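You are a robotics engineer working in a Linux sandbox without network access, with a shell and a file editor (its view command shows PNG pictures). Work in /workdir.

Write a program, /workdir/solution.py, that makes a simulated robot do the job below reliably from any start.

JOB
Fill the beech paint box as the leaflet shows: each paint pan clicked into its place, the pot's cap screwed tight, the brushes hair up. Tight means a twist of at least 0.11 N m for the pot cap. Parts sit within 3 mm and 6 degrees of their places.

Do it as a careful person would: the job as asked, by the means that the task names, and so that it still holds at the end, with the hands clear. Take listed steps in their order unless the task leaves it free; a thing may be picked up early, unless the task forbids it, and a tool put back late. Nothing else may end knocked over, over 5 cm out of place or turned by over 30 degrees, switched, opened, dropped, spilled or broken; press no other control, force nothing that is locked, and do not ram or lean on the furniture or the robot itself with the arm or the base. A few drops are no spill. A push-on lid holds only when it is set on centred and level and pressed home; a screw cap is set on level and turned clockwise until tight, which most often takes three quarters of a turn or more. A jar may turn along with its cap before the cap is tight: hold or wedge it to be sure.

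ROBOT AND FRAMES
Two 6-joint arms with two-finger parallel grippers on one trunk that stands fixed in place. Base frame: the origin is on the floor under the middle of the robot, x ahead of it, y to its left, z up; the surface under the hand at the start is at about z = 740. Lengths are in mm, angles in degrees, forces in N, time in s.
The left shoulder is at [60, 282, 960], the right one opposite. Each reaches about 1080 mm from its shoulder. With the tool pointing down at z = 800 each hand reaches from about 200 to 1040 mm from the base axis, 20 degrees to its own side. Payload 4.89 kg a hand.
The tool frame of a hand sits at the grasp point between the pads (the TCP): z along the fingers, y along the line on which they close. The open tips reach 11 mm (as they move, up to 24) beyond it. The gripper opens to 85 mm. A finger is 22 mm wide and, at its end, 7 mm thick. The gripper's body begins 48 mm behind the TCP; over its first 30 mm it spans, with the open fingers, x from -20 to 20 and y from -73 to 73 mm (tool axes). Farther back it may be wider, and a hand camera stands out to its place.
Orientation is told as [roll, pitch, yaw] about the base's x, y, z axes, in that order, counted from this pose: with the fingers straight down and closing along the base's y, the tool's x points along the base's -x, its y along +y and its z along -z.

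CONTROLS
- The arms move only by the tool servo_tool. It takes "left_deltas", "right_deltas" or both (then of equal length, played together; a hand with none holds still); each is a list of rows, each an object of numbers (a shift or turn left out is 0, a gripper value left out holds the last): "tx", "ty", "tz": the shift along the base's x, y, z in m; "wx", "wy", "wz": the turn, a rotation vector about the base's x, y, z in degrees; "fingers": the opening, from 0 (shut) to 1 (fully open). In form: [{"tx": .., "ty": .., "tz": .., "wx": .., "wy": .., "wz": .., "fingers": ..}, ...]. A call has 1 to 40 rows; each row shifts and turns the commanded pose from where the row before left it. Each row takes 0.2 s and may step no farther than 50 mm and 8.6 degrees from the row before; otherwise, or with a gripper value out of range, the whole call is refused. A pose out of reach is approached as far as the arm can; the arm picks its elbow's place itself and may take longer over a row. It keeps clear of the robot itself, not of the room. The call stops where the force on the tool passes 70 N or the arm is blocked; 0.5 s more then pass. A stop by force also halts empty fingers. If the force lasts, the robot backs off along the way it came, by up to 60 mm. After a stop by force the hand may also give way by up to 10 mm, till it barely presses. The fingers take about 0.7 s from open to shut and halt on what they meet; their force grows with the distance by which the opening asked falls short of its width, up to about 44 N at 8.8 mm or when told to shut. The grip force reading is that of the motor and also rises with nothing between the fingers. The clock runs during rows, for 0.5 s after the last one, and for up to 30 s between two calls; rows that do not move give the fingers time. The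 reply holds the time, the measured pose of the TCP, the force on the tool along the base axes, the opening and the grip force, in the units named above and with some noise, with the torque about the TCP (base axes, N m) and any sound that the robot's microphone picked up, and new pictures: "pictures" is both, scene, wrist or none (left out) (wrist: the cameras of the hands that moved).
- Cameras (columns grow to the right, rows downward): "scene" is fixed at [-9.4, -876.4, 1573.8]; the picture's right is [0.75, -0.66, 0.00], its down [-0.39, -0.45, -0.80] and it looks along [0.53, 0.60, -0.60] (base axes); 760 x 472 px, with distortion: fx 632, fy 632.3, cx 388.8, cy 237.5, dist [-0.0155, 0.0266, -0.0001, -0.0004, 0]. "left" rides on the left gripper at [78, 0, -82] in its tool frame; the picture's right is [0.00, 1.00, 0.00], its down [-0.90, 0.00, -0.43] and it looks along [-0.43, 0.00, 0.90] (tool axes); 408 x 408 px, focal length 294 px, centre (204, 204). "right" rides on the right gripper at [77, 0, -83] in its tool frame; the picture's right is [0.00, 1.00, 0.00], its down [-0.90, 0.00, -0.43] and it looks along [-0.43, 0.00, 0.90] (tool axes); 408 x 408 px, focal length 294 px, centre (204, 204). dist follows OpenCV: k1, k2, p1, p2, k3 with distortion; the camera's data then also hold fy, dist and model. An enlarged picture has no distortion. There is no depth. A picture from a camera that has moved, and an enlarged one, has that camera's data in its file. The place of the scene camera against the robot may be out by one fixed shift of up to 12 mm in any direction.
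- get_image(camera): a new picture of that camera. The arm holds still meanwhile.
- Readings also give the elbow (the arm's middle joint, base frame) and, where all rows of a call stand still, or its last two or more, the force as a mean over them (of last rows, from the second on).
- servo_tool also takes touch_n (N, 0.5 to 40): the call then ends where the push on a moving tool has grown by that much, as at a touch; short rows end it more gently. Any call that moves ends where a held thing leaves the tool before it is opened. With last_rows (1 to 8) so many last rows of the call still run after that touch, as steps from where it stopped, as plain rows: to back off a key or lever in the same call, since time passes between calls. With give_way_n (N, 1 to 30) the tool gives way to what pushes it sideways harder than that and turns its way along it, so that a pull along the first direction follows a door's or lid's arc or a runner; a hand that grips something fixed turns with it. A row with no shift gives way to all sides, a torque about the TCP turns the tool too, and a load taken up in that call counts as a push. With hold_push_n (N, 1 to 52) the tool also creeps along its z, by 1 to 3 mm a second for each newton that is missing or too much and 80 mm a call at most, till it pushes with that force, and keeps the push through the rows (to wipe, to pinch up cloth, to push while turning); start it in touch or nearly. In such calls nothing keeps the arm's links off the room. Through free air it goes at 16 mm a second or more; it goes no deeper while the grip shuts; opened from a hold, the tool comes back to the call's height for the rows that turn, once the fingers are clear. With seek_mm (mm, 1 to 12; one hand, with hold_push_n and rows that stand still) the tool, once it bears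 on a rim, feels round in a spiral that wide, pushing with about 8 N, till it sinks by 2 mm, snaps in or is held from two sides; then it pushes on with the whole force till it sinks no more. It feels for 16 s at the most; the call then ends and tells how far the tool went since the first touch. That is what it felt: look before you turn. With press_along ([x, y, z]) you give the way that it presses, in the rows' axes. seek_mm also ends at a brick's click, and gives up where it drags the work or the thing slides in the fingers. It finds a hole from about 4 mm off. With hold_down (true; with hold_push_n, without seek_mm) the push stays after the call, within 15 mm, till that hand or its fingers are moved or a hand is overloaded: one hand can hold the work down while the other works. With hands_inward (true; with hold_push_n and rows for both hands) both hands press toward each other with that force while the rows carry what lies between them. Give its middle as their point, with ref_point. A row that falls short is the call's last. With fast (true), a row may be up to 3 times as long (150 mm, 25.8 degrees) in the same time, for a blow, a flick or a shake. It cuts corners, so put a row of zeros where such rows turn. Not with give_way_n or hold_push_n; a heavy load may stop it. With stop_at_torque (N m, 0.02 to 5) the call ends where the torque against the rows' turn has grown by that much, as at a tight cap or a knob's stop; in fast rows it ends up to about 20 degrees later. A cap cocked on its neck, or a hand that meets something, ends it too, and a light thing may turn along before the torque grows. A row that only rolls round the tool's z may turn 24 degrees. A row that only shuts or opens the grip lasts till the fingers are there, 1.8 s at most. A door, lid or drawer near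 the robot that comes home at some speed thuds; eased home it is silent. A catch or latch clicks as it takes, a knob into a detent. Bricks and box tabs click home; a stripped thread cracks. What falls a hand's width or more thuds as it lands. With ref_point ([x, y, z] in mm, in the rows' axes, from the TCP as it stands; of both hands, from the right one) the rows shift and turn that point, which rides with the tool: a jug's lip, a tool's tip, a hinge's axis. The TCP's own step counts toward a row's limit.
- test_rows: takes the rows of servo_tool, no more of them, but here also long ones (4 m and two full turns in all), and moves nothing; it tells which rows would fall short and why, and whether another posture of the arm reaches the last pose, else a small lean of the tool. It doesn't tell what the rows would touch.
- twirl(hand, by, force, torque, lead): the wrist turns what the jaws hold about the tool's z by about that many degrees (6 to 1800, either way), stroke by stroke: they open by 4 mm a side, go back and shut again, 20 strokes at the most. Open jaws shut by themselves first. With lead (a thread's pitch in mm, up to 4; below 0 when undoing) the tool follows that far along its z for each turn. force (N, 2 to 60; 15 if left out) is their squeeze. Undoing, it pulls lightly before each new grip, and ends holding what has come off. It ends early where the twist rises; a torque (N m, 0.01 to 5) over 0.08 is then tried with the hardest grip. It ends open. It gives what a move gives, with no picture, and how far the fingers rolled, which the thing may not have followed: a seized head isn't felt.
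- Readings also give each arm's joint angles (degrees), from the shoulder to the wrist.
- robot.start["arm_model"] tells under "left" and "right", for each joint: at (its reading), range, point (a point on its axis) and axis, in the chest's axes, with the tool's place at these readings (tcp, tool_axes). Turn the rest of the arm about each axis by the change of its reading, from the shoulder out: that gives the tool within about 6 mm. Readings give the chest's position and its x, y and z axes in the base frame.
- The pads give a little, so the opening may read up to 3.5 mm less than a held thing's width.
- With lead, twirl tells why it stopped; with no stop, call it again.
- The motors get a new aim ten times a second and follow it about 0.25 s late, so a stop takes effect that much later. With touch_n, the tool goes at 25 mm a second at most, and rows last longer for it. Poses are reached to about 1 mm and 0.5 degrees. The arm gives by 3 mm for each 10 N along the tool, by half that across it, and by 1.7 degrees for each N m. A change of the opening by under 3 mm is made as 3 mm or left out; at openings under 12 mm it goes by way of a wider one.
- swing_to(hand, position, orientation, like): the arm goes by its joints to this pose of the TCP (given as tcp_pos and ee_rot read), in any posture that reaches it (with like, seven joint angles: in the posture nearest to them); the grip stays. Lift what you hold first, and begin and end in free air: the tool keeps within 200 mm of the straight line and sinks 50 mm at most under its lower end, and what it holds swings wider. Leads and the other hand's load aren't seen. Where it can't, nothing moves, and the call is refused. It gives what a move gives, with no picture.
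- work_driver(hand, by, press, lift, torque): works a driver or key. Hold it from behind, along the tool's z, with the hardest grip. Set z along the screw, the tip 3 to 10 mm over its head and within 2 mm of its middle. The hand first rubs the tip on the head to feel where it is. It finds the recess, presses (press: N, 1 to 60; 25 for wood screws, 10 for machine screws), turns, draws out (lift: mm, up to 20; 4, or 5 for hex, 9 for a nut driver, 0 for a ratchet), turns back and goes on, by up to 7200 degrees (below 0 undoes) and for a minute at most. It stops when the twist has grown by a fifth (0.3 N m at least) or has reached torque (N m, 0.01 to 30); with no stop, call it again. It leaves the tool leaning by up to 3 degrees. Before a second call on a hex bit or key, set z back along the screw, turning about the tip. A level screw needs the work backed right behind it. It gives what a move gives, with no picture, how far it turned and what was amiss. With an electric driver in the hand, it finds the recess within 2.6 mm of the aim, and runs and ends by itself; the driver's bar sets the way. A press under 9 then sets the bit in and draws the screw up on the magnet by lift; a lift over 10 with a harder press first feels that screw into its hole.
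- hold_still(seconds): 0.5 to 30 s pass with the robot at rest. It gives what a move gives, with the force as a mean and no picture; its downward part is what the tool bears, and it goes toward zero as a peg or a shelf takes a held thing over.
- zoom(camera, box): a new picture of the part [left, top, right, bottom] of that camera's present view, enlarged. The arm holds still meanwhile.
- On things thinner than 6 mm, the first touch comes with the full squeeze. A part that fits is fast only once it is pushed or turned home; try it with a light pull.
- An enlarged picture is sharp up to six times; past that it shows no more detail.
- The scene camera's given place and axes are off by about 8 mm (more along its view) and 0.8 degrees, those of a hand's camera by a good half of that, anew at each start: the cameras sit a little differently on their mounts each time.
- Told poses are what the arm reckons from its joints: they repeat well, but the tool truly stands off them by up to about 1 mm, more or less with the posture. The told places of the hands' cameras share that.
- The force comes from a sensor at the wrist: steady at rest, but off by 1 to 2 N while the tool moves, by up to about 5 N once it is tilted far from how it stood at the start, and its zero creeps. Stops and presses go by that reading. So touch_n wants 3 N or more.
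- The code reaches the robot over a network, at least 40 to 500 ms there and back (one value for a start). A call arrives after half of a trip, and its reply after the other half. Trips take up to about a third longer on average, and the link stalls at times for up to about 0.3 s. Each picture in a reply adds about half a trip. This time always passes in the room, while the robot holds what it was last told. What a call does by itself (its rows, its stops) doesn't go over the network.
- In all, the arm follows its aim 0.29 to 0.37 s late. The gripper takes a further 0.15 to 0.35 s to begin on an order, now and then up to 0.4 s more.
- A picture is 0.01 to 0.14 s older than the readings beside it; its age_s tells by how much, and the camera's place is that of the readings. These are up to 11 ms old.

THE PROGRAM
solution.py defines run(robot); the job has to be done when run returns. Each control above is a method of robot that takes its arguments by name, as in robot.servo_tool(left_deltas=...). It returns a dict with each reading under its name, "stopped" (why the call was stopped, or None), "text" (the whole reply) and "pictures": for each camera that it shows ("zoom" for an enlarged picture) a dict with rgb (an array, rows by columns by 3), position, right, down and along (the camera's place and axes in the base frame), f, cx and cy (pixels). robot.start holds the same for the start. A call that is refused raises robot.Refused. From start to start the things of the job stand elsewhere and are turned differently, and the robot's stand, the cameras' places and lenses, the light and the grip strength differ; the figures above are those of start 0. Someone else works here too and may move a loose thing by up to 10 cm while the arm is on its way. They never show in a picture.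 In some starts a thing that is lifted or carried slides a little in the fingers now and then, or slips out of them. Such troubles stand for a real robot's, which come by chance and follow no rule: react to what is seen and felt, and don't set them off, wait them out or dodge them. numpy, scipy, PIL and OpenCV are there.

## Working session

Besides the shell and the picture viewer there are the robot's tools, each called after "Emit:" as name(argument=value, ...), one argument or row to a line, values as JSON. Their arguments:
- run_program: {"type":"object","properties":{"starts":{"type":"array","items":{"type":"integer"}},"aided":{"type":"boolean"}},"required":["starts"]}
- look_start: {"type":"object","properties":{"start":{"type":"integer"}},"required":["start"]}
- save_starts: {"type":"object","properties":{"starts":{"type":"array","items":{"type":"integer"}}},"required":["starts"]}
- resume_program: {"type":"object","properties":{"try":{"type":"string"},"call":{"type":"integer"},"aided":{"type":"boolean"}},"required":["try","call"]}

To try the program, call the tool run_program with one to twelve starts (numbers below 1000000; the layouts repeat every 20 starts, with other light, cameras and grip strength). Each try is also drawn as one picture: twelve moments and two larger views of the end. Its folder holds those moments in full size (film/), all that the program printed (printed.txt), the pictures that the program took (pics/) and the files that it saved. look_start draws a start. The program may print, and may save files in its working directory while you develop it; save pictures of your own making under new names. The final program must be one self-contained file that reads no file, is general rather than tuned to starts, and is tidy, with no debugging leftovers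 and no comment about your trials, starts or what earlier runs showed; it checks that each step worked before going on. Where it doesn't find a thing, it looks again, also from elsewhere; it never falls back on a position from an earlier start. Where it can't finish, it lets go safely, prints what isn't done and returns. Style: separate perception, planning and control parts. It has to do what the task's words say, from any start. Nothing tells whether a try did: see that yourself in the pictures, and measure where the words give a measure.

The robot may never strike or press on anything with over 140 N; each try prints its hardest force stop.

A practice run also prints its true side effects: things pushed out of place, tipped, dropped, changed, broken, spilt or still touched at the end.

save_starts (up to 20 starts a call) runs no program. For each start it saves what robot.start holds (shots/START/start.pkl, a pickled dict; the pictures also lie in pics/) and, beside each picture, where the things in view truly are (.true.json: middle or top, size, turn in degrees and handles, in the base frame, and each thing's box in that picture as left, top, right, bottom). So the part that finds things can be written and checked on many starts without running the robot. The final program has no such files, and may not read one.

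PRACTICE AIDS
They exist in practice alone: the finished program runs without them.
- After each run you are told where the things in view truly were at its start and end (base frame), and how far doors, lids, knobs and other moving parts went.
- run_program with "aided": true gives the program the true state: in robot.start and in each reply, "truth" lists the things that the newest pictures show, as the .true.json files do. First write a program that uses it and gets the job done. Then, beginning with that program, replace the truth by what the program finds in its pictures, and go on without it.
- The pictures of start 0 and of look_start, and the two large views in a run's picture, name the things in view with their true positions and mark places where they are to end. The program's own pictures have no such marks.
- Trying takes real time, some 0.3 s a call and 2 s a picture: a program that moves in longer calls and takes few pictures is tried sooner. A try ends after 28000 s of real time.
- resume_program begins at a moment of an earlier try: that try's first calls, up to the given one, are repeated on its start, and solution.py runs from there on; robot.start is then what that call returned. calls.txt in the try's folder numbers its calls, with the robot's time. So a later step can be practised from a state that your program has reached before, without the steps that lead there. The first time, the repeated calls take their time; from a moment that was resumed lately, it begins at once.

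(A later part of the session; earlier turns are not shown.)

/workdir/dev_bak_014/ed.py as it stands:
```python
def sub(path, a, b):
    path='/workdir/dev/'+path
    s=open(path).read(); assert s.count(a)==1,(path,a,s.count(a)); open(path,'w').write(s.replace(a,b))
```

```bash
cd /workdir; cat dev/p4*.py
```

```text
# ======================================================================================
# Planning
# ======================================================================================

class Kinematics:
    """One arm's joints, from the model that the robot tells."""

    def __init__(self, start, side):
        model = start["arm_model"][side]
        chest = frame(start["chest position"], np.array(start["chest axes"]).T)
        self.live = np.array([np.any(axis) for axis in model["axis"]])
        self.zero = np.array(model["at"])[self.live]
        self.low, self.high = np.array(model["range"])[self.live].T
        self.points = apply(chest, model["point"])[self.live]
        self.axes = unit(np.array(model["axis"])[self.live] @ chest[:3, :3].T)
        tool_axes = Rotation.from_matrix(np.array(model["tool_axes"]).T).as_matrix()
        self.tool = chest @ frame(model["tcp"], tool_axes)

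    def forward(self, joints):
        """The tool's pose, and a point on each joint's axis with its direction."""
        turn, shift = np.eye(3), np.zeros(3)
        points, axes = np.empty((6, 3)), np.empty((6, 3))
        for i, angle in enumerate(joints - self.zero):
            points[i], axes[i] = turn @ self.points[i] + shift, turn @ self.axes[i]
            turn = turn @ rot(self.axes[i] * angle)
            shift = points[i] - turn @ self.points[i]
        return frame(shift, turn) @ self.tool, points, axes

    def follow(self, pose, joints):
        """The joint angles for a pose, carried on from nearby ones; None if out of reach."""
        joints = joints.copy()
        for _ in range(40):
            tool, points, axes = self.forward(joints)
            error = np.r_[(pose[:3, 3] - tool[:3, 3]) / 300,
                          np.radians(rotvec(pose[:3, :3] @ tool[:3, :3].T))]
            if np.abs(error).max() < 5e-4:
                return joints
            jacobian = np.r_[np.cross(axes, tool[:3, 3] - points).T / 300, axes.T]
            step = np.degrees(np.linalg.solve(jacobian.T @ jacobian + 1e-5 * np.eye(6),
                                              jacobian.T @ error))
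            joints += step * min(1.0, 25 / np.abs(step).max())
            joints[2] = max(joints[2], self.low[2])
        return None

    def solve(self, pose):
        """The joint angles for a pose in the arm's usual posture; None if out of reach."""
        joints = self.zero.copy()
        tool = self.forward(joints)[0]
        heading = rotvec(self.roll_between(tool, pose))[2]
        joints[5] += heading * np.sign(self.axes[5] @ self.tool[:3, 2])
        joints = self.follow(pose, joints)
        if joints is None:
            return None
        joints[5] = (joints[5] + 180) % 360 - 180
        return joints

    @staticmethod
    def roll_between(a, b):
        """The part of the turn from pose a to pose b that is a roll about the tool's z."""
        local = a[:3, :3].T @ b[:3, :3]
        roll = np.arctan2(local[1, 0] - local[0, 1], local[0, 0] + local[1, 1])
        return rot(Z * np.degrees(roll))

    def slack(self, joints):
        """How many degrees the joints stay from their ends, and from a straight elbow or wrist."""
        if joints is None:
            return -np.inf
        ends = np.minimum(joints - self.low, self.high - joints)
        return min(ends.min(), joints[2] - 12, joints[4] - 12, 168 - joints[4])


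def skin_of(corners, spacing):
    """Points all over the block that holds these corners."""
    spans = list(zip(corners.min(0), corners.max(0)))
    points = block(*[np.linspace(a, b, int(np.ceil((b - a) / spacing)) + 1) for a, b in spans])
    return points[(np.isclose(points, corners.min(0)) | np.isclose(points, corners.max(0))).any(1)]


@lru_cache(None)
def hand_skin(gap):
    """Points all over the hand, each with the distance that it has to keep from other things."""
    solids = hand_shape(gap).solids
    tips = np.vstack([skin_of(solid.corners, 6) for solid in solids[:4]])
    rest = np.vstack([skin_of(solid.corners, 12) for solid in solids[4:]]
                     + [skin_of(corners, 12) for corners in WRIST]
                     + [lathe(*[(40, z) for z in range(-170, -94, 15)], count=16)])
    return np.vstack([tips, rest]), np.r_[np.full(len(tips), 1.0), np.full(len(rest), 5.0)]


def arm_points(kinematics, joints):
    """Points along the wrist and the forearm, which are some 55 mm thick around them."""
    tool, points, _ = kinematics.forward(joints)
    spine = [apply(tool, -170 * Z), apply(tool, -242 * Z), points[4], points[3], points[2]]
    return np.vstack([np.linspace(a, b, 4) for a, b in zip(spine, spine[1:])])


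def arm_bodies(kinematics, joints, gap, margin):
    """The whole arm, as something to keep clear of."""
    tool, points, _ = kinematics.forward(joints)
    spine = [apply(tool, -140 * Z), apply(tool, -242 * Z), *points[4:0:-1]]
    ball = unit(block(*[(-1, 0, 1)] * 3))
    links = [Solid(np.vstack([a + radius * ball, b + radius * ball]))
             for a, b, radius in zip(spine, spine[1:], (50, 62, 62, 65, 80))]
    wrist = [Solid(apply(tool, corners)) for corners in WRIST]
    return [(Shape("arm", links + wrist), frame(), margin), (hand_shape(round(gap)), tool, margin)]


def room_for(world, kinematics, pose, joints, gap, bodies, load=None):
    """The room left around the arm, the hand and its load (points in the tool frame)."""
    points, margins = hand_skin(round(gap))
    if load is not None:
        points, margins = np.vstack([points, load]), np.r_[margins, np.ones(len(load))]
    links = arm_points(kinematics, joints)
    return world.room(np.vstack([apply(pose, points), links]),
                      np.r_[margins, np.full(len(links), 58.0)], bodies)


def reachable(world, arm, pose, gap, bodies, rise=0.0):
    """The joints and the room at a pose that the arm can take, and rise or back off from."""
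    kinematics, joints = arm.kinematics, arm.kinematics.solve(pose)
    if kinematics.slack(joints) < 9 or any(alike(pose, other, 65, 12) for other in arm.barred):
        return None
    aways = [shifted(pose, way * part) for way in (Z, -pose[:3, 2])
             for part in (rise / 3, rise) if rise]
    if any(kinematics.slack(kinematics.follow(away, joints)) < 7 for away in aways[1::2]):
        return None
    room = min(room_for(world, kinematics, each, joints, gap, bodies + arm.neighbour)
               for each in (pose, *aways))
    return (joints, room) if room > 0 else None


def outreach(arm, point):
    """How far the point lies over on the other arm's side."""
    return max(0.0, -point[1] if arm.side == "left" else point[1])


# ---- Paths -------------------------------------------------------------------------------

EMPTY_STEP, LOADED_STEP, ROW_TURN = 45.0, 28.0, 8.0


def line(start, end, step=EMPTY_STEP):
    """Poses from after the start up to the end, each within a row of the one before."""
    shift, turn = end[:3, 3] - start[:3, 3], rotvec(end @ inverse(start))
    count = max(1, int(np.ceil(max(norm(shift) / step, norm(turn) / ROW_TURN))))
    return [frame(start[:3, 3] + shift * part, rot(turn * part) @ start[:3, :3])
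            for part in np.arange(1, count + 1) / count]


def crossing(kinematics, corners, ends, joints, step):
    """Poses along the corners, turning from one end to the other as the joints would."""
    lengths = np.r_[0, np.cumsum(norm(np.diff(corners, axis=0)) + 1e-6)]
    turns = [kinematics.forward(angles)[0][:3, :3] for angles in np.linspace(*joints, 13)]
    turns[0], turns[-1] = (end[:3, :3] for end in ends)
    swept = np.r_[0, np.cumsum([norm(rotvec(b @ a.T)) + 1e-6 for a, b in zip(turns, turns[1:])])]
    count = int(np.ceil(max(lengths[-1] / step, swept[-1] / ROW_TURN)))
    shares = np.arange(1, count + 1) / count
    rotations = Slerp(swept / swept[-1], Rotation.from_matrix(turns))(shares).as_matrix()
    places = np.array([np.interp(shares * lengths[-1], lengths, axis) for axis in corners.T]).T
    return [frame(place, rotation) for place, rotation in zip(places, rotations)]


def routes(world, kinematics, ends, joints, step):
    """Paths up, across and down to the end; the lowest and straightest come first."""
    a, b = (pose[:3, 3] for pose in ends)
    back = min(a[0], b[0], world.leaflet[0, 3] if world.leaflet is not None else np.inf)
    detours = [[]] + [[(max(420, back - extra), y) for y in ys] for extra in (0, 90, 200)
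                      for ys in ([(a[1] + b[1]) / 2], [a[1], b[1]])]
    choices = product((0, 30, 70, 130, 200), enumerate(detours))
    for lift, (_, detour) in sorted(choices, key=lambda choice: choice[0] + 35 * choice[1][0]):
        height = min(a[2], b[2]) + lift
        tops = [shifted(pose, Z * max(0, height - pose[2, 3])) for pose in ends]
        corners = np.array([tops[0][:3, 3], *[(x, y, height) for x, y in detour], tops[1][:3, 3]])
        path = crossing(kinematics, corners, ends, joints, step)
        if height > a[2] + 1:
            path = line(ends[0], tops[0], step) + [tops[0]] + path
        if height > b[2] + 1:
            path = path + [tops[1]] + line(tops[1], ends[1], step)
        yield path


def plan_path(world, kinematics, start, joints, end, gap, bodies, load=None):
    """The first route that keeps clear of everything; from a tight start it has to lead away."""
    def room(pose, angles):
        return room_for(world, kinematics, pose, angles, gap, bodies, load)

    def is_clear(path):
        angles = joints
        for before, pose in zip([start, *path], path):
            angles = kinematics.follow(pose, angles)
            if kinematics.slack(angles) < min(3, kinematics.slack(joints) - 10):
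                return False
            for each in line(before, pose, 23):
                if room(each, angles) < min(needed, at_first + norm((each - start)[:3, 3]) / 5):
                    return False
        return True

    last = kinematics.solve(end)
    if kinematics.slack(last) < 3:
        return None
    at_first = room(start, joints) - 2
    needed = np.clip(min(at_first, room(end, last) - 2), -1, 10)
    step = EMPTY_STEP if load is None else LOADED_STEP
    return next(filter(is_clear, routes(world, kinematics, (start, end), (joints, last), step)),
                None)


def free_roll(world, arm, cap, step):
    """Poses that turn the hand about the cap's axis, as far as the wrist and the room allow."""
    poses, joints, bodies = [], arm.joints, world.obstacles(cap, cap.base)
    for count in range(1, 80):
        pose = swivelled(arm.pose, cap.pose[:3, 3], Z * step * count)
        joints = arm.kinematics.follow(pose, joints)
        if arm.kinematics.slack(joints) < 4 or \
                room_for(world, arm.kinematics, pose, joints, arm.gap, bodies) < 0:
            break
        poses.append(pose)
    return poses


# ---- Grasps ------------------------------------------------------------------------------

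HOVER = 50.0


def styles(leans, asides=(0,), floors=(2.5,)):
    """Groups of (lean, shift aside, finger tips' height above the thing's bottom), best first."""
    return [sorted({(lean * a, aside * b, floor) for a, b in product((1, -1), (1, -1))})
            for floor, aside, lean in product(floors, asides, leans)]


PLAIN_STYLES = styles((0, 9))
LEANING_STYLES = styles((18, 28))
AWKWARD_STYLES = styles((0, 9, 18, 28), (0, 6), (2.2, 5, 7))
BRUSH_STYLES = styles((18, 27, 36), floors=(-5, 2))
LYING_BRUSH_STYLES = styles((0, 18, 36), floors=(2,))


@dataclass
class Transfer:
    """One way to carry a thing: the arm, the tool's pose in the thing's frame, and the goal."""
    arm: object
    hold: np.ndarray
    width: float
    goal: np.ndarray
    home: bool

    @property
    def opening(self):
        return self.width + 11


def closing_axes(shape, ups):
    """The directions along which the jaws can hold the thing with either of these sides up."""
    if abs(ups[0] @ ups[1]) < 0.5:
        axes = [np.cross(*ups)]
    elif shape.period:
        axes = [axis for axis in np.eye(3) if abs(axis @ ups[0]) < 0.5]
    elif abs(ups[0][2]) > 0.5:
        axes = [rot(Z * yaw) @ X for yaw in range(0, 180, 30)]
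    else:
        axes = [np.cross(Z, ups[0])]
    return [sign * axis for axis in axes for sign in (1, -1)]


@lru_cache(None)
def flank(shape, closing):
    """The points of the shape that a pad closing along this direction can touch."""
    solid = shape.solids[0]
    points = block(*map(np.arange, solid.corners.min(0) + 0.3, solid.corners.max(0)))
    points = points[solid.distance(points) < 0]
    return points[points @ closing > (points @ closing).max() - 0.6]


def holds(shape, ups, place_floor, style):
    """The tool's poses in the thing's frame that suit both its sides up, with the widths held."""
    lean, aside, pick_floor = style
    point = shape.centre if shape.grasp is None else shape.grasp
    tips_over = ups[0] @ ups[1] < 0.5 and not shape.slender
    for closing in closing_axes(shape, ups):
        along = rot(closing * lean) @ -unit(ups[0] + ups[1])
        across, options = np.cross(closing, along), []
        for shift in range(-12, 13, 2) if tips_over else [aside]:
            tip = point + across * shift
            tip += along * min(8.0, *[
                (tip @ up - shape.bottom(up) - 11 * abs(across @ up) - floor) / -(along @ up)
                for up, floor in zip(ups, (pick_floor, place_floor))])
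            touched = flank(shape, tuple(closing.round(3))) - tip
            touched = touched[(touched @ along < 0) & (abs(touched @ across) < 11)]
            options.append((len(touched), tip, touched))
        count, tip, touched = max(options, key=first)
        if count and norm(np.ptp(touched, axis=0)) > 5:
            width = np.ptp(shape.corners @ closing)
            yield frame(tip - along * tip_reach(width), np.c_[across, closing, along]), width


class Planner:
    """Chooses the arm and the hold for the next thing to be done with a thing."""

    def __init__(self, world, arms, thing):
        self.world, self.arms, self.thing = world, arms, thing
        self.others, self.known = world.obstacles(thing), {}

    def once(self, question, arm, tool, gap):
        """The answer to a question about a pose of the hand; it is worked out only once."""
        key = question, arm, round(gap), *np.round(tool[:3] * [100, 100, 100, 3]).ravel()
            self.known[key] = question(arm, tool, gap)

    def joints(self, arm, tool, gap):
        found = reachable(self.world, arm, tool, gap, self.others, HOVER)
        return found and found[0]

    def box_in_view(self, arm, tool, gap):
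        """The length of the box's edges that the camera sees from a little above this pose."""
        view = arm.wide.seen_from(shifted(tool, Z * (self.thing.depth + 15)), gap)
        bodies = [view.hand, *self.world.parts(self.thing)]
        return visible_edges(view, BOX, self.world.box, bodies)[3].sum()

    def ranked(self, pose, grips, goals, home):
        """The transfers that these holds allow, the handiest and best seen first."""
        options, screens = [], self.world.screens(self.thing)
        for arm, (hold, width), goal in product(self.arms, grips, goals):
            if home and (goal @ hold @ arm.eye.mount)[2, 2] > -0.5:
                continue
            pick = self.once(self.joints, arm, pose @ hold, width + 11)
            place = None if pick is None else self.once(self.joints, arm, goal @ hold, width + 7)
            if place is None:
                continue
            view = self.once(self.box_in_view, arm, goal @ hold, width) if home else np.inf
            unseen = hidden((pose @ hold @ arm.eye.mount)[:3, 3],
                            apply(pose, self.thing.shape.face), screens).mean()
            slack = min(map(arm.kinematics.slack, (pick, place)))
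            cost = (abs(pick - place).max() + abs(pick - arm.joints).max() / 2
                    + 8 * max(0, 30 - slack) + outreach(arm, pose[:3, 3]) / 2 - 80 * arm.busy
                    + max(0, 350 - view) + 400 * unseen - 4 * width)
            options.append((cost, Transfer(arm, hold, width, goal, home)))
        return [transfer for _, transfer in sorted(options, key=first)]

    def has_path(self, pose, transfer):
        arm = transfer.arm
        start, end = (shifted(each @ transfer.hold, Z * HOVER) for each in (pose, transfer.goal))
        load = apply(inverse(transfer.hold), skin_of(self.thing.shape.corners, 12))
        return plan_path(self.world, arm.kinematics, start, arm.kinematics.solve(start), end,
                         transfer.width, self.others + arm.neighbour, load) is not None

    def transfers(self, pose, goals, floor, groups, home):
        """The best few for each group of styles; a standing brush is taken from any side."""
        shape, ups = self.thing.shape, [upward(pose)]
        if shape.slender and ups[0][2]:
            ups = [rot(Z * yaw) @ X for yaw in range(0, 360, 20)]
        for group in groups:
            grips = [grip for up, style in product(ups, group)
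                     for grip in holds(shape, (up, upward(goals[0])), floor, style)]
            yield from self.ranked(pose, grips, goals, home)[:4]

    def homeward(self, pose, groups):
        """The transfers from this pose into the thing's place."""
        thing, home = self.thing, self.world.home(self.thing)
        goals = [home @ turned(Z * yaw) for yaw in range(0, 360, thing.shape.period or 20)]
        if thing.shape.slender:
            return self.transfers(pose, goals, 0, BRUSH_STYLES, True)
        if tilt_of(pose) > 1:
            return iter(())
        return self.transfers(pose, goals, 5.5 if thing.base else thing.depth + 1.7, groups, True)

    def free_places(self, xs, ys, bodies):
        """Those of these places on the table that have room around them."""
        reach = self.thing.shape.radius + 45
        around = np.vstack([circle(radius, 8, count=16) for radius in np.linspace(0, reach, 5)])
        return [place for place in block(xs, ys, [self.world.table])
                if self.world.distances(around + place, bodies).min() > 6]

    def relays(self):
        """The transfers to a place that both arms reach, a quarter turn nearer to upright."""
        shape, pose = self.thing.shape, self.thing.pose
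        up = X if shape.slender or upward(pose)[2] < -0.5 else Z
        places = self.free_places(range(380, 700, 30), range(-330, 331, 30), self.others)
        places.sort(key=lambda place: norm(place - pose[:3, 3]) + abs(place[1])
                    + 1.5 * norm(place - self.world.box[:3, 3]))
        for place in places[:24:6]:
            goals = [shape.resting(up, place, yaw) for yaw in range(0, 360, 30)]
            if shape.slender or up[2] > 0.5:
                goals = [goal for goal in goals if any(self.homeward(goal, PLAIN_STYLES))]
            if goals:
                groups = LYING_BRUSH_STYLES if shape.slender else AWKWARD_STYLES
                yield from self.transfers(pose, goals, 2.2, groups, False)

    def carry(self, afresh=False):
        """Straight home if that is easy; else, or to start afresh, by way of a free place."""
        pose = self.thing.pose
        direct, relays = self.homeward(pose, PLAIN_STYLES), self.relays()
        ways = chain(*((relays, direct) if afresh else (direct, relays)),
                     self.homeward(pose, LEANING_STYLES))
        return next((transfer for transfer in ways if self.has_path(pose, transfer)), None)

    def put_back(self, arm):
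        """Where the held thing came from or, if the box may be there, the nearest free place."""
        world, shape, source = self.world, self.thing.shape, arm.source
        bodies, middle = self.others + [(BOX, world.box, world.box_doubt)], shape.middle(source)
        if world.box_doubt and world.distances(middle[None] + 30 * Z, bodies[-1:]) < 30:
            places = self.free_places(range(380, 800, 30), range(-480, 481, 30), bodies)
            for place in sorted(places, key=lambda place: norm(place - middle)):
                pose = shape.lowered(shifted(source, place - middle), world.table)
                if reachable(world, arm, shifted(pose @ inverse(arm.held), 5 * Z), OPEN,
                             bodies, HOVER):
                    return pose
        return source

    def regrip(self):
        """A hold on the thing where it stands."""
        pose = self.thing.pose
        return next(self.transfers(pose, [pose], 5.5, PLAIN_STYLES, False), None)

    def press(self):
        """A pose of the shut fingers just above the thing."""
        pose, above = self.thing.pose, self.thing.shape.size[2] + tip_reach(0) + 6
        grips = [(hand_pose(Z * above, yaw=yaw), 0) for yaw in range(0, 360, 90)]
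        return next(iter(self.ranked(pose, grips, [pose], False)), None)


# ---- Viewpoints --------------------------------------------------------------------------

def hand_pose(position, roll=0.0, pitch=0.0, yaw=0.0):
    turn = Rotation.from_euler("xyz", [roll, pitch, yaw], degrees=True).as_matrix()
    return frame(position, turn @ FINGERS_DOWN)


def viewpoints(world, arm, target, distance):
    """Safe poses, with their joints, that have the target a little above the picture's middle."""
    bodies, found = world.obstacles(), []
    for roll, pitch, yaw in product((-20, 0, 20), (0, 25, 42), range(-140, 141, 35)):
        pose = turned(Z * yaw) @ hand_pose((0, 0, 0), roll, pitch)
        pose = shifted(pose, target - apply(pose @ arm.eye.mount, unit(Z - 0.12 * Y) * distance))
        reach = reachable(world, arm, pose, OPEN, bodies)
        if reach and reach[1] > 20:
            found.append((pose, reach[0]))
    return found


def spread_out(arm, options, count, difference):
    """That many of the viewpoints: the nearest one, and those most unlike the ones before."""
    chosen = sorted(options, key=lambda option: abs(option[1] - arm.joints).max())[:1]
    while 0 < len(chosen) < min(count, len(options)):
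        chosen.append(max(options, key=lambda option: min(
            difference(option, other) for other in chosen)))
    return chosen


def calibration_viewpoints(world, arm, count):
    """Poses over the box that are turned far from each other, in the order of the wrist's roll."""
    def difference(a, b):
        return min(90, norm(rotvec(a[0] @ inverse(b[0])))) \
            + 2 * angle_between(a[0][:3, 2], b[0][:3, 2])

    chosen = spread_out(arm, viewpoints(world, arm, BOX.middle(world.box), 310), count, difference)
    return [pose for pose, _ in sorted(chosen, key=lambda option: option[1][5])]


def stereo_viewpoints(world, arms, target, distance):
    """An arm, and up to three poses from which it sees the target from different sides."""
    def difference(a, b):
        return min(45, angle_between(a[0][:3, :3] @ sight, b[0][:3, :3] @ sight)) \
            - abs(a[1] - b[1]).max() / 20

    options = []
    for arm in arms:
        sight = arm.eye.mount[:3, 2]
        views = spread_out(arm, viewpoints(world, arm, target, distance), 3, difference)
        worth = sum(difference(*pair) for pair in combinations(views, 2)) \
            + 25 * arm.busy - outreach(arm, target) / 6
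        options.append((worth + 100 * len(views), arm, [pose for pose, _ in views]))
    return max(options, key=first)[1:]


def overview_poses(side, other_ones):
    """High poses from which a hand sees its half of the table."""
    sign, shift = (1 if side == "left" else -1), 70 * other_ones
    return [hand_pose((x - shift, sign * (y - shift), 1045), pitch=pitch) for x, y, pitch in
            ((640, 450, 25), (640, 150, 25), (780, 150, 0), (780, 450, 0))]


def parking_pose(side):
    return hand_pose((400, 480 if side == "left" else -480, 1020))


def parked_bodies(arm):
    return arm_bodies(arm.kinematics, arm.kinematics.solve(parking_pose(arm.side)), OPEN, 40.0)
```

```bash
cd /workdir; cat dev/p5*.py
```

```text
# ======================================================================================
# Control
# ======================================================================================

class Trouble(Exception):
    """A step did not work out; it may be tried again."""


def lose(thing, reason):
    """Marks the thing as one that has to be looked for, and gives the trouble to raise."""
    thing.lost = True
    return Trouble(reason)


def insist(action, tries=3):
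    """Does the action, and again if it ends in trouble; the last trouble is passed on."""
    for _ in range(tries - 1):
        try:
            return action()
        except Trouble as trouble:
            print(f"Trying again, as {trouble}.")
    return action()


class Arm:
    """One arm with its gripper and camera."""

    def __init__(self, robot, side):
        self.robot, self.side = robot, side
        self.kinematics = Kinematics(robot.start, side)
        self.bias = frame()     # from the told pose to the one that the camera's place implies
        self.busy = True        # not parked
        self.neighbour = []     # the other arm, parked
        self.barred = []        # poses that it failed to get to
        self.table = None       # the table's height as this arm reckons it
        self.thing = None       # what it holds,
        self.held = None        # that thing's pose in the tool frame,
        self.source = None      # and where it was taken from
        self.heard = ""
        self.read(robot.start)
        picture = robot.start["pictures"][side]
        self.eye = Eye(inverse(self.pose) @ camera_pose(picture))
        self.wide = Picture(picture, self.eye, self.gap)

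    def read(self, reply):
        self.told = hand_pose(reply[self.side + "_tcp_pos"], *reply[self.side + "_ee_rot"])
        self.joints = np.array(reply[self.side + "_joint angles"])[self.kinematics.live]
        self.gap = reply[self.side + "_finger_gap"]
        self.stopped = reply["stopped"] or ""
        self.heard += str(reply.get("heard", ""))
        self.stands_at(self.told @ self.bias)

    def stands_at(self, pose):
        self.pose = pose
        if self.thing:
            self.thing.pose = pose @ self.held

    def hold(self, thing, pose):
        self.thing, self.held, thing.pose = thing, inverse(self.pose) @ pose, pose

    @property
    def load(self):
        """Points on what it holds, in the tool frame."""
        return apply(self.held, skin_of(self.thing.shape.corners, 12)) if self.thing else None

    def send(self, rows, **options):
        gap, thing = self.gap, self.thing
        try:
            self.read(self.robot.servo_tool(**{self.side + "_deltas": rows}, **options))
        except self.robot.Refused as refusal:
            raise Trouble(f"a move was refused ({refusal})") from refusal
        if thing and ("left the tool" in self.stopped or self.gap < gap - 4):
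            brief(self, 'slip')
            self.thing, thing.pose = None, thing.shape.lowered(thing.pose, self.table)
            raise lose(thing, "it slipped out of the fingers")

    def play(self, poses, gap=None, **options):
        """Sends the tool through the poses, until something stops it."""
        rows = []
        for before, after in zip([self.pose, *poses], poses):
            step = np.r_[(after[:3, 3] - before[:3, 3]) / 1000, rotvec(after @ inverse(before))]
            rows.append(dict(zip(("tx", "ty", "tz", "wx", "wy", "wz"), map(float, step))))
        if gap is not None:
            rows[len(rows) // 3]["fingers"] = float(gap / OPEN)
        for start in range(0, len(rows), 40):
            self.send(rows[start:start + 40], **options)
            if self.stopped:
                break

    def move(self, poses, gap=None):
        """Goes through the poses; if it doesn't get to the last one, it comes back."""
        path = [self.pose, *poses]
        self.play(poses, gap)
        if not alike(self.pose, path[-1], 8, 4):
            brief(self, 'missed')
            self.barred.append(path[-1])
            passed = path[int(np.argmin([norm(pose[:3, 3] - self.pose[:3, 3]) + 5 * norm(
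                rotvec(pose @ inverse(self.pose))) for pose in path]))::-1]
            self.play(line(self.pose, passed[0]) + passed[1:])
            raise Trouble("the arm did not get where it was sent")

    def go(self, pose):
        self.move(line(self.pose, pose, LOADED_STEP))

    def rise(self, height):
        self.go(shifted(self.pose, Z * height))

    def feel(self, pose, force=4.0, step=4.0):
        """Goes slowly toward the pose; tells whether it met something."""
        self.play(line(self.pose, pose, step), touch_n=force)
        return bool(self.stopped)

    def feel_down(self, depth, force=4.0, step=3.0):
        return self.feel(shifted(self.pose, -Z * depth), force, step)

    def feel_round(self):
        """Lets a held thing that bears on a rim feel round for its seat."""
        self.send([{}] * 3, hold_push_n=8, seek_mm=2, press_along=[0, 0, -1])

    def push_down(self, force):
        """Pushes with that force for a moment, and then draws back."""
        self.send([{}] * 8, hold_push_n=force)
        brief(self, 'pressed')
        self.send([{"tz": 0.04}])

    def fingers(self, gap):
        self.send([{"fingers": float(gap / OPEN)}])

    def let_go(self):
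        self.thing = None
        self.fingers(self.gap + 9)
        self.go(self.pose @ frame(-Z * HOVER))

    def look(self, point=None, width=None):
        """A picture of the whole view, or of a field of that width around the point."""
        size = self.wide.size
        middle, half = size / 2, size[0] / 2
        if point is not None:
            local = apply(inverse(self.pose @ self.eye.mount @ self.eye.error), point)
            half = np.clip(self.wide.focus * width / 2 / local[2], half / 6, half)
            middle = np.clip(middle + self.wide.focus * local[:2] / local[2], half, size - half)
        box = [float(edge) for edge in (*(middle - half), *(middle + half))]
        picture = Picture(self.robot.zoom(camera=self.side, box=box)["pictures"]["zoom"],
                          self.eye, self.gap)
        self.bias = inverse(self.told) @ picture.tool
        self.stands_at(picture.tool)
        return picture


class Mover:
    """Takes the arms from place to place without touching anything."""

    def __init__(self, world, arms):
        self.world, self.arms = world, arms
        for arm in arms:
            arm.neighbour = parked_bodies(self.other(arm))

    def other(self, arm):
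        return self.arms[arm is self.arms[0]]

    def busy_first(self):
        return sorted(self.arms, key=lambda arm: not arm.busy)

    def travel(self, arm, pose, gap=None):
        other = self.other(arm)
        bodies = self.world.obstacles(arm.thing) + arm_bodies(
            other.kinematics, other.joints, other.gap, 25.0)
        path = plan_path(self.world, arm.kinematics, arm.pose, arm.joints, pose,
                         max(gap or 0, arm.gap), bodies, arm.load)
        if path is None:
            log('no path', arm.side, P6(arm.pose), arm.joints, P6(pose))
            arm.barred.append(pose)
            raise Trouble("there is no clear way for the arm")
        arm.busy = True
        arm.move(path, gap)

    def park(self, arm):
        if arm.busy:
            self.travel(arm, parking_pose(arm.side))
            arm.busy = False

    def send(self, arm, pose, gap=None):
        """Gets the other arm out of the way, and this one to the pose."""
        self.park(self.other(arm))
        self.travel(arm, pose, gap)

    def tour(self, arm, poses):
        """Takes the open hand to each of the poses that it can get to, and halts there."""
        for pose in poses:
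            try:
                self.send(arm, pose, OPEN)
            except Trouble:
                continue
            yield pose


class Scout:
    """Moves the cameras about to learn where everything is."""

    def __init__(self, world, mover):
        self.world, self.mover, self.arms = world, mover, mover.arms
        self.sweeps = 0

    def sweep(self):
        """Takes each arm in turn over its half of the table, with a picture from each stop."""
        self.sweeps += 1
        for arm in self.mover.busy_first():
            poses = overview_poses(arm.side, self.sweeps // 3 % 2)
            if apart(poses[-1], arm.pose) < apart(poses[0], arm.pose):
                poses.reverse()
            for _ in self.mover.tour(arm, poses):
                yield arm, arm.look()

    def survey(self):
        """Finds the box and the leaflet, calibrates both cameras and takes stock."""
        world, pictures = self.world, []
        for arm in self.arms:
            arm.go(hand_pose((*arm.pose[:2, 3], max(1045, arm.pose[2, 3]))))
        for _ in range(4):
            pictures += [picture for _, picture in self.sweep()]
            world.box = find_box(pictures, world.table)
            world.leaflet = find_leaflet(pictures, world.table)
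            if world.box is not None and world.leaflet is not None:
                break
        else:
            raise Trouble("the paint box or its leaflet is not to be seen")
        for arm in self.mover.busy_first():
            arm.eye.table_tint = np.median(
                [table_tint(picture) for picture in pictures if picture.eye is arm.eye], axis=0)
            insist(partial(self.calibrate, arm))
        world.table = np.mean([arm.table for arm in self.arms])
        leaflet = find_leaflet(pictures, world.table)
        world.leaflet = world.leaflet if leaflet is None else leaflet
        self.take_stock()

    def view_box(self, arm):
        """Fits the box to what the arm sees from afar; None if it is not about where it was."""
        world, wide = self.world, arm.look()
        poses = [world.box @ turned(Z * yaw) for yaw in range(-6, 7, 2)]
        spread, bodies = (15, 15, 5, 1, 1, 4), world.parts()
        pose = fit([wide], BOX, search(wide, BOX, poses, 25, 2.5)[1], (5, 3, 2), spread, bodies).pose
        pictures = [wide] + [arm.look(apply(pose, (x, 0, BOARD_TOP)), 190) for x in (-55, 55)]
        result = replace(fit(pictures, BOX, pose, (1.5, 0.8, 0.5), spread, bodies), tolerance=0.6)
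        log('view_box', round(result.support, 2), P6(inverse(world.box) @ result.pose))
        if result.support > 0.65 and tilt_of(result.pose) < 0.6 * arm.eye.doubt + 0.3:
            return result
        return None

    def views_of_box(self, arm, count):
        """Fits of the box from up to that many sides; it is sought anew if it has been moved."""
        world = self.world
        for attempt in range(3):
            poses = calibration_viewpoints(world, arm, count + attempt)
            results = [self.view_box(arm) for _ in self.mover.tour(arm, poses)]
            results = [result for result in results if result]
            if len(results) > 0.6 * count:
                world.move_box(level((*results[-1].pose[:2, 3], world.table),
                                     yaw_of(results[-1].pose)))
                return results
            box = find_box([picture for _, picture in self.sweep()], world.table)
            if box is not None:
                world.move_box(box)
        raise Trouble("the paint box is not to be seen")

    def check_box(self):
        self.views_of_box(self.mover.busy_first()[0], 1)

    def calibrate(self, arm):
        """Learns the camera's true mounting from views of the box, and its height by a touch."""
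        world, results = self.world, self.views_of_box(arm, 5)
        views = [agreed_matches(result) for result in results]
        box, disagreement = calibrate(arm.eye, views, world.box, 3.0)
        log('calibrated', arm.side, round(disagreement, 1), P6(box), P6(arm.eye.error))
        if disagreement > 4:
            arm.eye.error, arm.eye.scale = frame(), 1.0
            raise Trouble("the views of the box do not agree")
        world.box = level(box[:3, 3], yaw_of(box))
        touched = level((*box[:2, 3], self.touch_board(arm)), yaw_of(box))
        if abs(touched[2, 3] - box[2, 3]) < 5:
            world.box = calibrate(arm.eye, views, touched, 0.4)[0]
        arm.table, arm.eye.doubt = world.box[2, 3], 1.5
        arm.eye.middle = finger_middle([result.matches[0].picture for result in results])
        log('touched', touched[2, 3], P6(world.box), P6(arm.eye.error), 'middle', arm.eye.middle)

    def touch_board(self, arm):
        """The table's height, from a touch of the shut fingers on the box's bare wood."""
        world, options = self.world, []
        spot = apply(world.box, (47, -8, BOARD_TOP + tip_reach(0) + 40))
        for pose in [hand_pose(spot, yaw=yaw) for yaw in range(-150, 151, 30)]:
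            found = reachable(world, arm, shifted(pose, -20 * Z), 0, world.obstacles(), HOVER)
            if found:
                options.append((abs(found[0] - arm.joints).max(), pose))
        if not options:
            return world.box[2, 3]
        self.mover.send(arm, min(options, key=first)[1], 0)
        arm.look()
        arm.feel_down(48, step=4)
        height = arm.pose[2, 3] - tip_reach(0) - BOARD_TOP
        arm.rise(HOVER)
        return height

    def notice(self, arm, picture, things, bodies):
        """Zooms in on whatever in the picture the bodies don't explain, to see what it is."""
        found, shapes = [], [shape for shape in RESTING_UPS if not shape.slender]

        def keep(candidates):
            found.extend([seen for seen in candidates
                          if seen.quality > 0.42 and assign([seen], things)][:1])

        for brush in [thing for thing in things if thing.shape.slender]:
            for middle, yaw in long_patches(picture, brush.tint, arm.table + BRUSH_HEIGHT, bodies):
                keep([recognise_brush(arm.look(middle, 200), brush, middle, yaw)])
        bodies = bodies + [seen.body for seen in found]
        for spot, size in strange_spots(picture, arm.table, bodies):
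            if size < 90 and all(norm(seen.shape.middle(seen.pose) - spot) > 14 for seen in found):
                keep(recognise(arm.look(spot, 100), spot, shapes, arm.table))
        return found

    def take_stock(self):
        """Sweeps the table for all the things that are not yet in the box."""
        wanted, found = [thing for thing in self.world.things if not thing.done], []
        for thing in wanted:
            thing.lost = True
        for arm, picture in self.sweep():
            bodies = self.world.known_bodies() + [seen.body for seen in found]
            found += self.notice(arm, picture, wanted, bodies)
            if len(assign(found, wanted)) == len(wanted):
                break
        for thing, seen in assign(found, wanted):
            thing.pose, thing.lost = seen.pose, thing.shape.slender
            log('stock', thing.name, round(seen.quality, 2), round(colour_gap(seen.tint, thing.tint), 1), thing.shape.middle(seen.pose))
        for thing in wanted:
            if thing.shape.slender and thing.pose is not None:
                self.examine(thing, thing.shape.middle(thing.pose), 20)

    def examine(self, thing, middle, reach):
        """Looks for the thing from three sides, within the reach of the point."""
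        width = 2 * (reach + thing.shape.radius) + 20
        arm, poses = stereo_viewpoints(self.world, self.arms, middle, max(280, 1.1 * width))
        pictures = [arm.look(middle, width) for _ in self.mover.tour(arm, poses)]
        pose = locate(pictures, self.world, thing, middle, reach) if len(pictures) > 1 else None
        if pose is not None and reach > 20:
            thing.pose = pose
            self.examine(thing, thing.shape.middle(pose), 20)
        elif pose is not None:
            self.world.record(thing, pose)

    def likely_places(self, thing):
        """Points with a reach around them: its last place, strange spots, and the box."""
        world, shape = self.world, thing.shape
        if thing.pose is not None:
            last = shape.middle(thing.pose)
            if world.near_home(thing):
                yield shape.middle(world.home(thing)), 20
            yield np.array([*last[:2], world.table + 18]), 105
        for arm, picture in self.sweep():
            for spot, size in strange_spots(picture, arm.table, world.known_bodies()):
                if 0.8 * shape.radius < size < 2.5 * shape.radius + 25:
                    yield spot, 60 if shape.slender else 20
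        for x in (-60, 60):
            yield apply(world.box, (x, 0, BOARD_TOP)), 105

    def find(self, thing):
        """Looks for a thing that has been moved or dropped, or was not seen so far."""
        for middle, reach in self.likely_places(thing):
            log('find', thing.name, middle, reach)
            self.examine(thing, middle, reach)
            if not thing.lost:
                return
        raise Trouble("it is nowhere to be seen")

    def inspect(self):
        """The things that, seen from three sides, are not in their places."""
        world, pictures = self.world, []
        for result in self.views_of_box(self.mover.busy_first()[0], 3):
            for matches in result.matches:
                matches.picture.told = world.box @ inverse(result.pose) @ matches.picture.told
                pictures.append(matches.picture)
        done = [thing for thing in world.things if thing.done]
        right = [thing for thing in done if at_home(pictures, world, thing)]
        right += [thing.base for thing in right]
        return [thing for thing in done if thing not in right]
```

```bash
cd /workdir; cat dev/p6*.py; cat dev/lib.py dev/resume.py dev/ed.py
```

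```text
class Gauge:
    """Measures from close by: the thing to be taken, the thing held, and its place in the box."""

    def __init__(self, world):
        self.world = world
        self.support = 0.0      # how well the held thing's fit was borne out when it was taken

    def lying(self, arm, thing):
        """Measures the thing, which has to lie about where it was seen."""
        shape, pose = thing.shape, thing.pose
        if abs(shape.lowest(pose) - arm.table) < 2.5:
            pose = shape.lowered(pose, arm.table)
        middle = shape.middle(pose)
        poses = [swivelled(pose, middle, Z * turn * 80 / shape.radius)
                 for turn in (0, -1, 1, -2, 2)]
        picture = arm.look(middle, 2 * shape.radius + 30)
        seen = sighting(picture, shape, poses, 7, (5, 5, 0.5, 0.3, 0.3, 6),
                        self.world.screens(thing), 0.5)
        log('lying', thing.name, round(seen.quality, 2), P6(inverse(pose) @ seen.pose))
        if seen.quality < 0.4 or not has_its_colour([picture], self.world, thing, seen.pose):
            raise lose(thing, "it is not where it was")
        thing.pose = seen.pose

    def close_up(self, arm):
        """A picture of the held thing, and its fit there; it can only lie off along the pads."""
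        shape, pose = arm.thing.shape, arm.thing.pose
        picture = arm.look(shape.middle(pose), 2 * shape.radius + 35)
        closing, screens = arm.pose[:3, 1], self.world.screens(arm.thing)
        up = pose[:3, :3] @ arm.source[2, :3]
        return picture, fit(
            [picture], shape, search(picture, shape, [arm.thing.pose], 4, 0.35, screens)[1],
            (0.7, 0.5, 0.35), (3, 0.01, 0.02, 0.01, 0.1, 0.01), screens, arm.thing.pose,
            np.c_[np.cross(closing, up), closing, up])

    def grip(self, arm, thing, grasp):
        """Measures the thing, now centred between the pads, while it still lies on its support."""
        closing = arm.pose[:3, 1]
        pose = swivelled(thing.pose, grasp[:3, 3], turn_between(grasp[:3, 1], closing))
        arm.source = shifted(pose, closing * (
            (arm.pose[:3, 3] - grasp[:3, 3]) @ closing + arm.eye.middle))
        arm.hold(thing, arm.source)
        _, result = self.close_up(arm)
        log('grip', round(result.support, 2), round(result.length), P6(inverse(thing.pose) @ result.pose), P6(inverse(arm.pose) @ result.pose))
        self.support = result.support
        if result.support > 0.3:
            arm.hold(thing, result.pose)

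    def box(self, arm, pictures):
        """Measures the box, which has to stand about where it was seen."""
        world = self.world

        def fitted(pose):
            result = fit(pictures, BOX, pose, (2, 1, 0.5), (10, 10, 0.8, 0.15, 0.15, 4),
                         world.parts(), level((*pose[:2, 3], arm.table), yaw_of(pose)))
            return replace(result, tolerance=0.8)

        seen = fitted(world.box)
        if seen.support < 0.85:
            poses = [world.box @ turned(Z * yaw) for yaw in (0, -2, 2, -4, 4)]
            pose = search(pictures[0], BOX, poses, 12, 1.5, world.parts())[1]
            seen = max(seen, fitted(pose), key=attrgetter("support"))
        log('box', round(seen.support, 2), round(seen.length), P6(inverse(world.box) @ seen.pose))
        if seen.support < 0.68:
            world.box_doubt = 110.0
            raise Trouble("the box is not where it was")
        world.move_box(seen.pose)

    def over_seat(self, arm, trusting):
        """Measures the box, and checks that the held thing still sits in the fingers as it did."""
        shape, (near, result) = arm.thing.shape, self.close_up(arm)
        slide = norm(shape.middle(result.pose) - shape.middle(arm.thing.pose))
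        log('load', round(result.support, 2), round(slide, 2), P6(inverse(arm.thing.pose) @ result.pose))
        self.box(arm, [arm.look(), near])
        if not trusting and (slide > (2.0 if shape.slender else 0.8)
                             or result.support < 0.65 * self.support):
            raise Trouble("it slid in the fingers")

    def seated(self, arm, thing):
        """Measures the thing in its place, where it has to be."""
        world, shape, home = self.world, thing.shape, self.world.home(thing, thing.pose)
        picture = arm.look(shape.middle(home), 2 * shape.radius + 25)
        radii = (3, 2, 1.2, 0.7) if shape.slender else (1.5, 1, 0.7)
        result = max((fit([picture], shape, pose, radii, (3, 3, 0.3, 1, 1, 2), world.screens(thing))
                      for pose in world.stances(thing)), key=attrgetter("support"))
        log('seated', round(result.support, 2), round(result.length), P6(inverse(home) @ result.pose), np.array(world.off_home(thing, result.pose)))
        top = Z * shape.size[2]
        thing.pose = result.pose if shape.slender else shifted(
            home, (apply(result.pose, top) - apply(home, top)) * [1, 1, 0])
        if result.support < 0.5 or not world.on_seat(thing, result.pose):
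            raise lose(thing, "it does not sit in its place")


class Handler:
    """Takes things up, puts them in their places and fastens them."""

    def __init__(self, world, mover):
        self.world, self.mover, self.gauge = world, mover, Gauge(world)

    def planner(self, thing):
        return Planner(self.world, self.mover.arms, thing)

    def height(self, thing):
        return self.world.off_home(thing, thing.pose)[1]

    def advance(self, thing, afresh):
        """Takes the thing into its place, or a step nearer to it."""
        arm = None
        if not self.world.on_seat(thing, thing.pose):
            thing.fast = False
            transfer = self.take(thing, partial(Planner.carry, afresh=afresh))
            arm = transfer.arm
            arm.rise(HOVER)
            if not transfer.home:
                self.set_down(arm, transfer.goal)
                return
            self.put_home(arm, transfer.goal, trusting=afresh)
        elif thing.shape is CAP and not thing.fast:
            arm = self.take(thing, Planner.regrip).arm
            self.screw(arm)
            arm.let_go()
        if thing.shape is PAN and not thing.fast:
            arm = self.press(thing)
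        if arm:
            self.gauge.seated(arm, thing)
        thing.done = True

    def approach(self, thing, plan):
        """Brings a hand over the thing as planned, and measures the thing from there."""
        for _ in range(4):
            transfer, expected = plan(self.planner(thing)), thing.pose
            if transfer is None:
                raise lose(thing, "no hand can get at it")
            log('plan', thing.name, transfer.arm.side, transfer.home, P6(transfer.hold), round(transfer.width), thing.shape.middle(transfer.goal))
            self.mover.send(transfer.arm, shifted(expected @ transfer.hold, Z * HOVER),
                            transfer.opening if transfer.width else 0)
            self.gauge.lying(transfer.arm, thing)
            if apart(expected, thing.pose) < 3:
                return transfer
        raise lose(thing, "it does not keep its place")

    def take(self, thing, plan):
        """Shuts the fingers on the thing; if that fails, the hand comes up again."""
        transfer = self.approach(thing, plan)
        arm, shape, grasp = transfer.arm, thing.shape, thing.pose @ transfer.hold
        arm.go(shifted(grasp, Z * (HOVER - 10)))
        if arm.feel(grasp, step=5):
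            brief(arm, 'met')
            arm.go(shifted(grasp, Z * HOVER))
            raise lose(thing, "the fingers met something")
        arm.fingers(0)
        brief(arm, 'gripped')
        narrower = transfer.width - arm.gap
        on_its_side = shape is ERASER and transfer.width < 20 and 2.6 < narrower < 5
        if -2 < narrower < 4.5 and not on_its_side:
            self.gauge.grip(arm, thing, grasp)
            return transfer
        arm.fingers(transfer.opening)
        arm.rise(HOVER)
        if on_its_side:
            thing.pose = shape.lowered(swivelled(
                thing.pose, shape.middle(thing.pose), thing.pose[:3, 0] * 90), arm.table)
            raise Trouble("it lies on its side")
        raise lose(thing, "the fingers did not get hold of it")

    def set_down(self, arm, pose):
        """Sets the held thing down at this pose."""
        thing = arm.thing
        self.mover.send(arm, shifted(pose @ inverse(arm.held), Z * HOVER))
        self.lower_and_let_go(arm)
        thing.lost = abs(thing.pose[2, 3] - pose[2, 3]) > 6
        thing.pose = shifted(pose, (thing.pose - pose)[:3, 3] * [1, 1, 0])

    def lower_and_let_go(self, arm):
        arm.feel_down(arm.thing.shape.lowest(arm.thing.pose) - self.world.table + 8, step=4)
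        brief(arm, 'set down')
        arm.let_go()

    def put_back(self, arm):
        """Frees the hand: the thing goes back where it came from or, failing that, straight down."""
        world, thing = self.world, arm.thing
        try:
            if thing.base and world.on_seat(thing, thing.pose):
                arm.let_go()
            else:
                arm.rise(max(0, HOVER - self.height(thing)))
                self.set_down(arm, self.planner(thing).put_back(arm))
        except Trouble:
            thing.lost = True
            if arm.thing:
                self.lower_and_let_go(arm)

    def line_up(self, arm, trusting):
        """Brings the held thing to a little above its seat, always from straight above."""
        world, thing = self.world, arm.thing
        for _ in range(3):
            goal = shifted(world.home(thing, thing.pose), Z * (thing.depth + 4))
            pose = goal @ inverse(arm.held)
            if norm(rotvec(pose @ inverse(arm.pose))) < 0.7:
                pose = shifted(arm.pose, (goal - thing.pose)[:3, 3])
            above = shifted(pose, 6 * Z)
            arm.move(line(arm.pose, above, LOADED_STEP) + [above] + line(above, pose, 3))
            self.gauge.over_seat(arm, trusting)
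            miss = inverse(world.home(thing, thing.pose)) @ thing.pose
            log('miss', P6(miss))
            if norm(miss[:2, 3]) < (0.7 if thing.shape.slender else 0.45) \
                    and norm(rotvec(miss)) < 1.5:
                return

    def insert(self, arm, trusting):
        """Lowers the held thing into its seat; on the rim, it feels round for the way in."""
        thing = arm.thing
        for _ in range(3):
            self.line_up(arm, trusting)
            arm.feel_down(thing.depth + 12)
            brief(arm, f'touch at {self.height(thing):.1f} {(inverse(self.world.home(thing, thing.pose)) @ thing.pose)[:2, 3]}')
            if self.height(thing) > thing.entered:
                arm.feel_down(thing.depth + 12, force=10)
                brief(arm, f'firmer {self.height(thing):.1f}')
            if self.height(thing) > thing.depth - 1.2 and self.height(thing) > thing.entered:
                arm.feel_round()
                brief(arm, f'sought {self.height(thing):.1f}')
            if self.height(thing) < thing.entered:
                return
            arm.rise(thing.depth + 8 - self.height(thing))
        raise Trouble("it does not go in")

    def put_home(self, arm, goal, trusting):
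        thing = arm.thing
        self.mover.send(arm, shifted(goal @ inverse(arm.held), Z * HOVER))
        self.gauge.over_seat(arm, trusting)
        arm.heard = ""
        self.insert(arm, trusting)
        if thing.shape is PAN:
            if "snap" not in arm.heard:
                arm.feel_down(25, 24, 2)
                brief(arm, f'press {self.height(thing):.1f}')
            thing.fast = "snap" in arm.heard
        if thing.shape is CAP:
            self.screw(arm)
        arm.let_go()

    def press(self, pan):
        """Presses a pan that lies in its slot home with the shut fingers."""
        arm = self.approach(pan, Planner.press).arm
        arm.heard = ""
        for _ in range(2):
            if "snap" not in arm.heard:
                arm.feel_down(HOVER + 14, step=5)
                brief(arm, 'on top')
                arm.push_down(50)
        arm.rise(HOVER - 15)
        pan.fast = True
        return arm

    def screw(self, arm):
        """Turns the held cap clockwise, stroke by stroke, until it is down and tight."""
        cap = arm.thing
        for _ in range(12):
            if self.twist(arm, free_roll(self.world, arm, cap, -6), 6, 0.12):
                if self.height(cap) > 2.2:
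                    self.twist(arm, free_roll(self.world, arm, cap, 6)[:30], 4, 0.5)
                    continue
                if self.twist(arm, free_roll(self.world, arm, cap, -1.5)[:14], 12, 0.2):
                    cap.fast = True
                    return
            self.change_grip(arm)
        raise Trouble("it does not get tight")

    def twist(self, arm, poses, push, torque):
        """Turns through the poses under a push; tells whether the twist grew to the torque."""
        arm.play(poses, hold_push_n=push, stop_at_torque=torque)
        brief(arm, f'stroke {len(poses)} j6 {arm.joints[5]:.0f} h {self.height(arm.thing):.1f}')
        return bool(poses) and "torque" in arm.stopped

    def change_grip(self, arm):
        """Opens the fingers, turns the hand back as far as it goes and takes the cap again."""
        cap, pose, gap = arm.thing, arm.pose, arm.gap
        arm.thing = None
        arm.fingers(gap + 9)
        arm.rise(4)
        arm.move(free_roll(self.world, arm, cap, 8))
        arm.rise(pose[2, 3] - arm.pose[2, 3])
        arm.fingers(0)
        brief(arm, 'regripped')
        if abs(arm.gap - gap) > 3:
            arm.fingers(gap + 9)
            arm.rise(HOVER)
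            raise lose(cap, "the fingers did not get hold of it")
        arm.hold(cap, cap.pose)


class Job:
    """The leaflet's steps in their order, each checked and, if need be, tried again."""

    def __init__(self, robot):
        self.world = World(things_in_order())
        self.mover = Mover(self.world, [Arm(robot, side) for side in ("left", "right")])
        self.scout, self.handler = Scout(self.world, self.mover), Handler(self.world, self.mover)

    def free_hands(self):
        for arm in self.mover.arms:
            if arm.thing:
                self.handler.put_back(arm)

    def fill_in(self, thing):
        """Works on the thing until it is in its place; after each trouble it looks again."""
        troubles, shaken = 0, False
        for arm in self.mover.arms:
            arm.barred.clear()
        for _ in range(16):
            try:
                if shaken:
                    self.free_hands()
                    self.scout.check_box()
                    if troubles % 4 == 0:
                        self.scout.take_stock()
                if thing.lost:
                    self.scout.find(thing)
                afresh, shaken = shaken and troubles % 3 == 0, False
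                self.handler.advance(thing, afresh)
            except Trouble as trouble:
                print(f"The {thing.name}: {trouble}.")
                log('TROUBLE', thing.name, trouble)
                troubles, shaken = troubles + 1, True
            if thing.done or troubles == 9:
                break
        insist(self.free_hands)

    def fill_box(self):
        insist(self.scout.survey)
        for _ in range(3):
            for thing in self.world.things:
                TAG[0] = thing.name
                if not thing.done and (thing.base is None or thing.base.done):
                    self.fill_in(thing)
            for thing in insist(self.scout.inspect):
                thing.done, thing.fast, thing.lost = False, False, True
            if all(thing.done for thing in self.world.things):
                break

    def finish(self):
        try:
            insist(self.free_hands)
            for arm in self.mover.busy_first():
                insist(partial(self.mover.park, arm))
        except Trouble as trouble:
            print(f"The hands could not be parked, as {trouble}.")
        undone = [thing.name for thing in self.world.things if not thing.done]
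        print("Not done: " + ", ".join(undone) if undone else "The paint box is filled.")


def run(robot):
    job = Job(robot)
    try:
        job.fill_box()
    except Trouble as trouble:
        print(f"Stopped, as {trouble}.")
    finally:
        job.finish()
import sys,glob,pickle,time,json,re
sys.path.insert(0,'/workdir/dev')
for _f in sorted(glob.glob('/workdir/dev/p[0-9]_*.py')): exec(compile(open(_f).read(),_f,'exec'))
from show import montage
TAG=['']
VERBOSE=[True]
def log(*a):
    if VERBOSE[0]: print(*a)
def brief(*a): pass
np.set_printoptions(precision=2,suppress=True,linewidth=170)
def overlay(pic,items,sc=1.0,bodies=(),matches=()):
    im=cv2.resize(pic.rgb.astype(np.uint8),None,fx=sc,fy=sc,interpolation=cv2.INTER_CUBIC)
    for shape,pose in items:
        _,px,n,l=visible_edges(pic,shape,pose,[pic.hand,*bodies])
        for u in ((px+.5)*sc-.5).round().astype(int): cv2.circle(im,tuple(map(int,u)),1,(255,0,0),-1) if sc>1.3 else cv2.line(im,tuple(map(int,u)),tuple(map(int,u)),(255,0,0))
    for m in matches:
        if m.picture is pic:
            for u,w in zip(((m.pixels+.5)*sc-.5).round().astype(int),m.weights):
                if w>0: cv2.line(im,tuple(map(int,u)),tuple(map(int,u)),(0,255,0))
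    return im
def told_mount(start,side):
    T=frame(start[side+'_tcp_pos'],Rotation.from_euler('xyz',start[side+'_ee_rot'],degrees=True).as_matrix()@FINGERS_DOWN)
    return inverse(T)@camera_pose(start['pictures'][side])
def load_start(s): return pickle.load(open(f'/workdir/shots/{s%20}/start.pkl','rb'))
def truths(s):
    out={}
    for f in glob.glob(f'/workdir/shots/{s%20}/pics/*.true.json'):
        d=json.load(open(f)); d=d if isinstance(d,list) else d.get('things',d)
        for t in d: out[t['name']]=t
    return out
def P6(T): return np.r_[T[:3,3],rotvec(T)]
def load_run(name):
    D=pickle.load(open(f'/workdir/runs/{name}/data.pkl','rb')); out=[]
    for d in D['pics']:
        T=d['told']; e=Eye(d['mount'],d['error'],d['scale'],d['doubt'],d.get('middle',0),d.get('tt',(0.07,0,4.9)))
        p=Picture(dict(rgb=d['rgb'],position=T[:3,3],right=T[:3,0],down=T[:3,1],along=T[:3,2],f=d['f'],cx=d['centre'][0]+.5,cy=d['centre'][1]+.5),e,d['gap'])
        p.d=d; p.tag=d['tag']; out.append(p)
    return D,out
SH={t.name:t.shape for t in things_in_order()}

def world_at(p):
    d=p.d; w=World(things_in_order(),d['table'],d['box'],0.0,d['leaflet'],d['rests'])
    for t in w.things: t.pose,t.done=d['things'][t.name]
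    return w
def named(w,n): return [t for t in w.things if t.name.startswith(n)][0]
# usage: resume.py RUN TAG [exp.py]  -> builds solution.py that resumes at that checkpoint
import sys,pickle,base64,zlib,subprocess
C=pickle.load(open(f'/workdir/runs/{sys.argv[1]}/check.pkl','rb'))
k=[k for k,c in C.items() if c['tag'].startswith(sys.argv[2])][0]
open('/workdir/dev/_res.py','w').write(f'''
import base64 as _b, zlib as _z
_C=_pk.loads(_z.decompress(_b.b64decode({base64.b64encode(zlib.compress(pickle.dumps(C[k])))!r})))
def EXP(job):
    try: job.fill_box()
    finally: job.finish()
def MAIN(robot):
    CALLS[0]={k}; EXP(restore(_Count(robot),_C))
''')
subprocess.run(['/workdir/dev/build.sh','dev/debug.py','dev/_res.py']+sys.argv[3:]); print('call',k)
def sub(path, a, b):
    path=path if path.startswith('/') else '/workdir/dev/'+path
    s=open(path).read(); assert s.count(a)==1,(path,a,s.count(a)); open(path,'w').write(s.replace(a,b))
```

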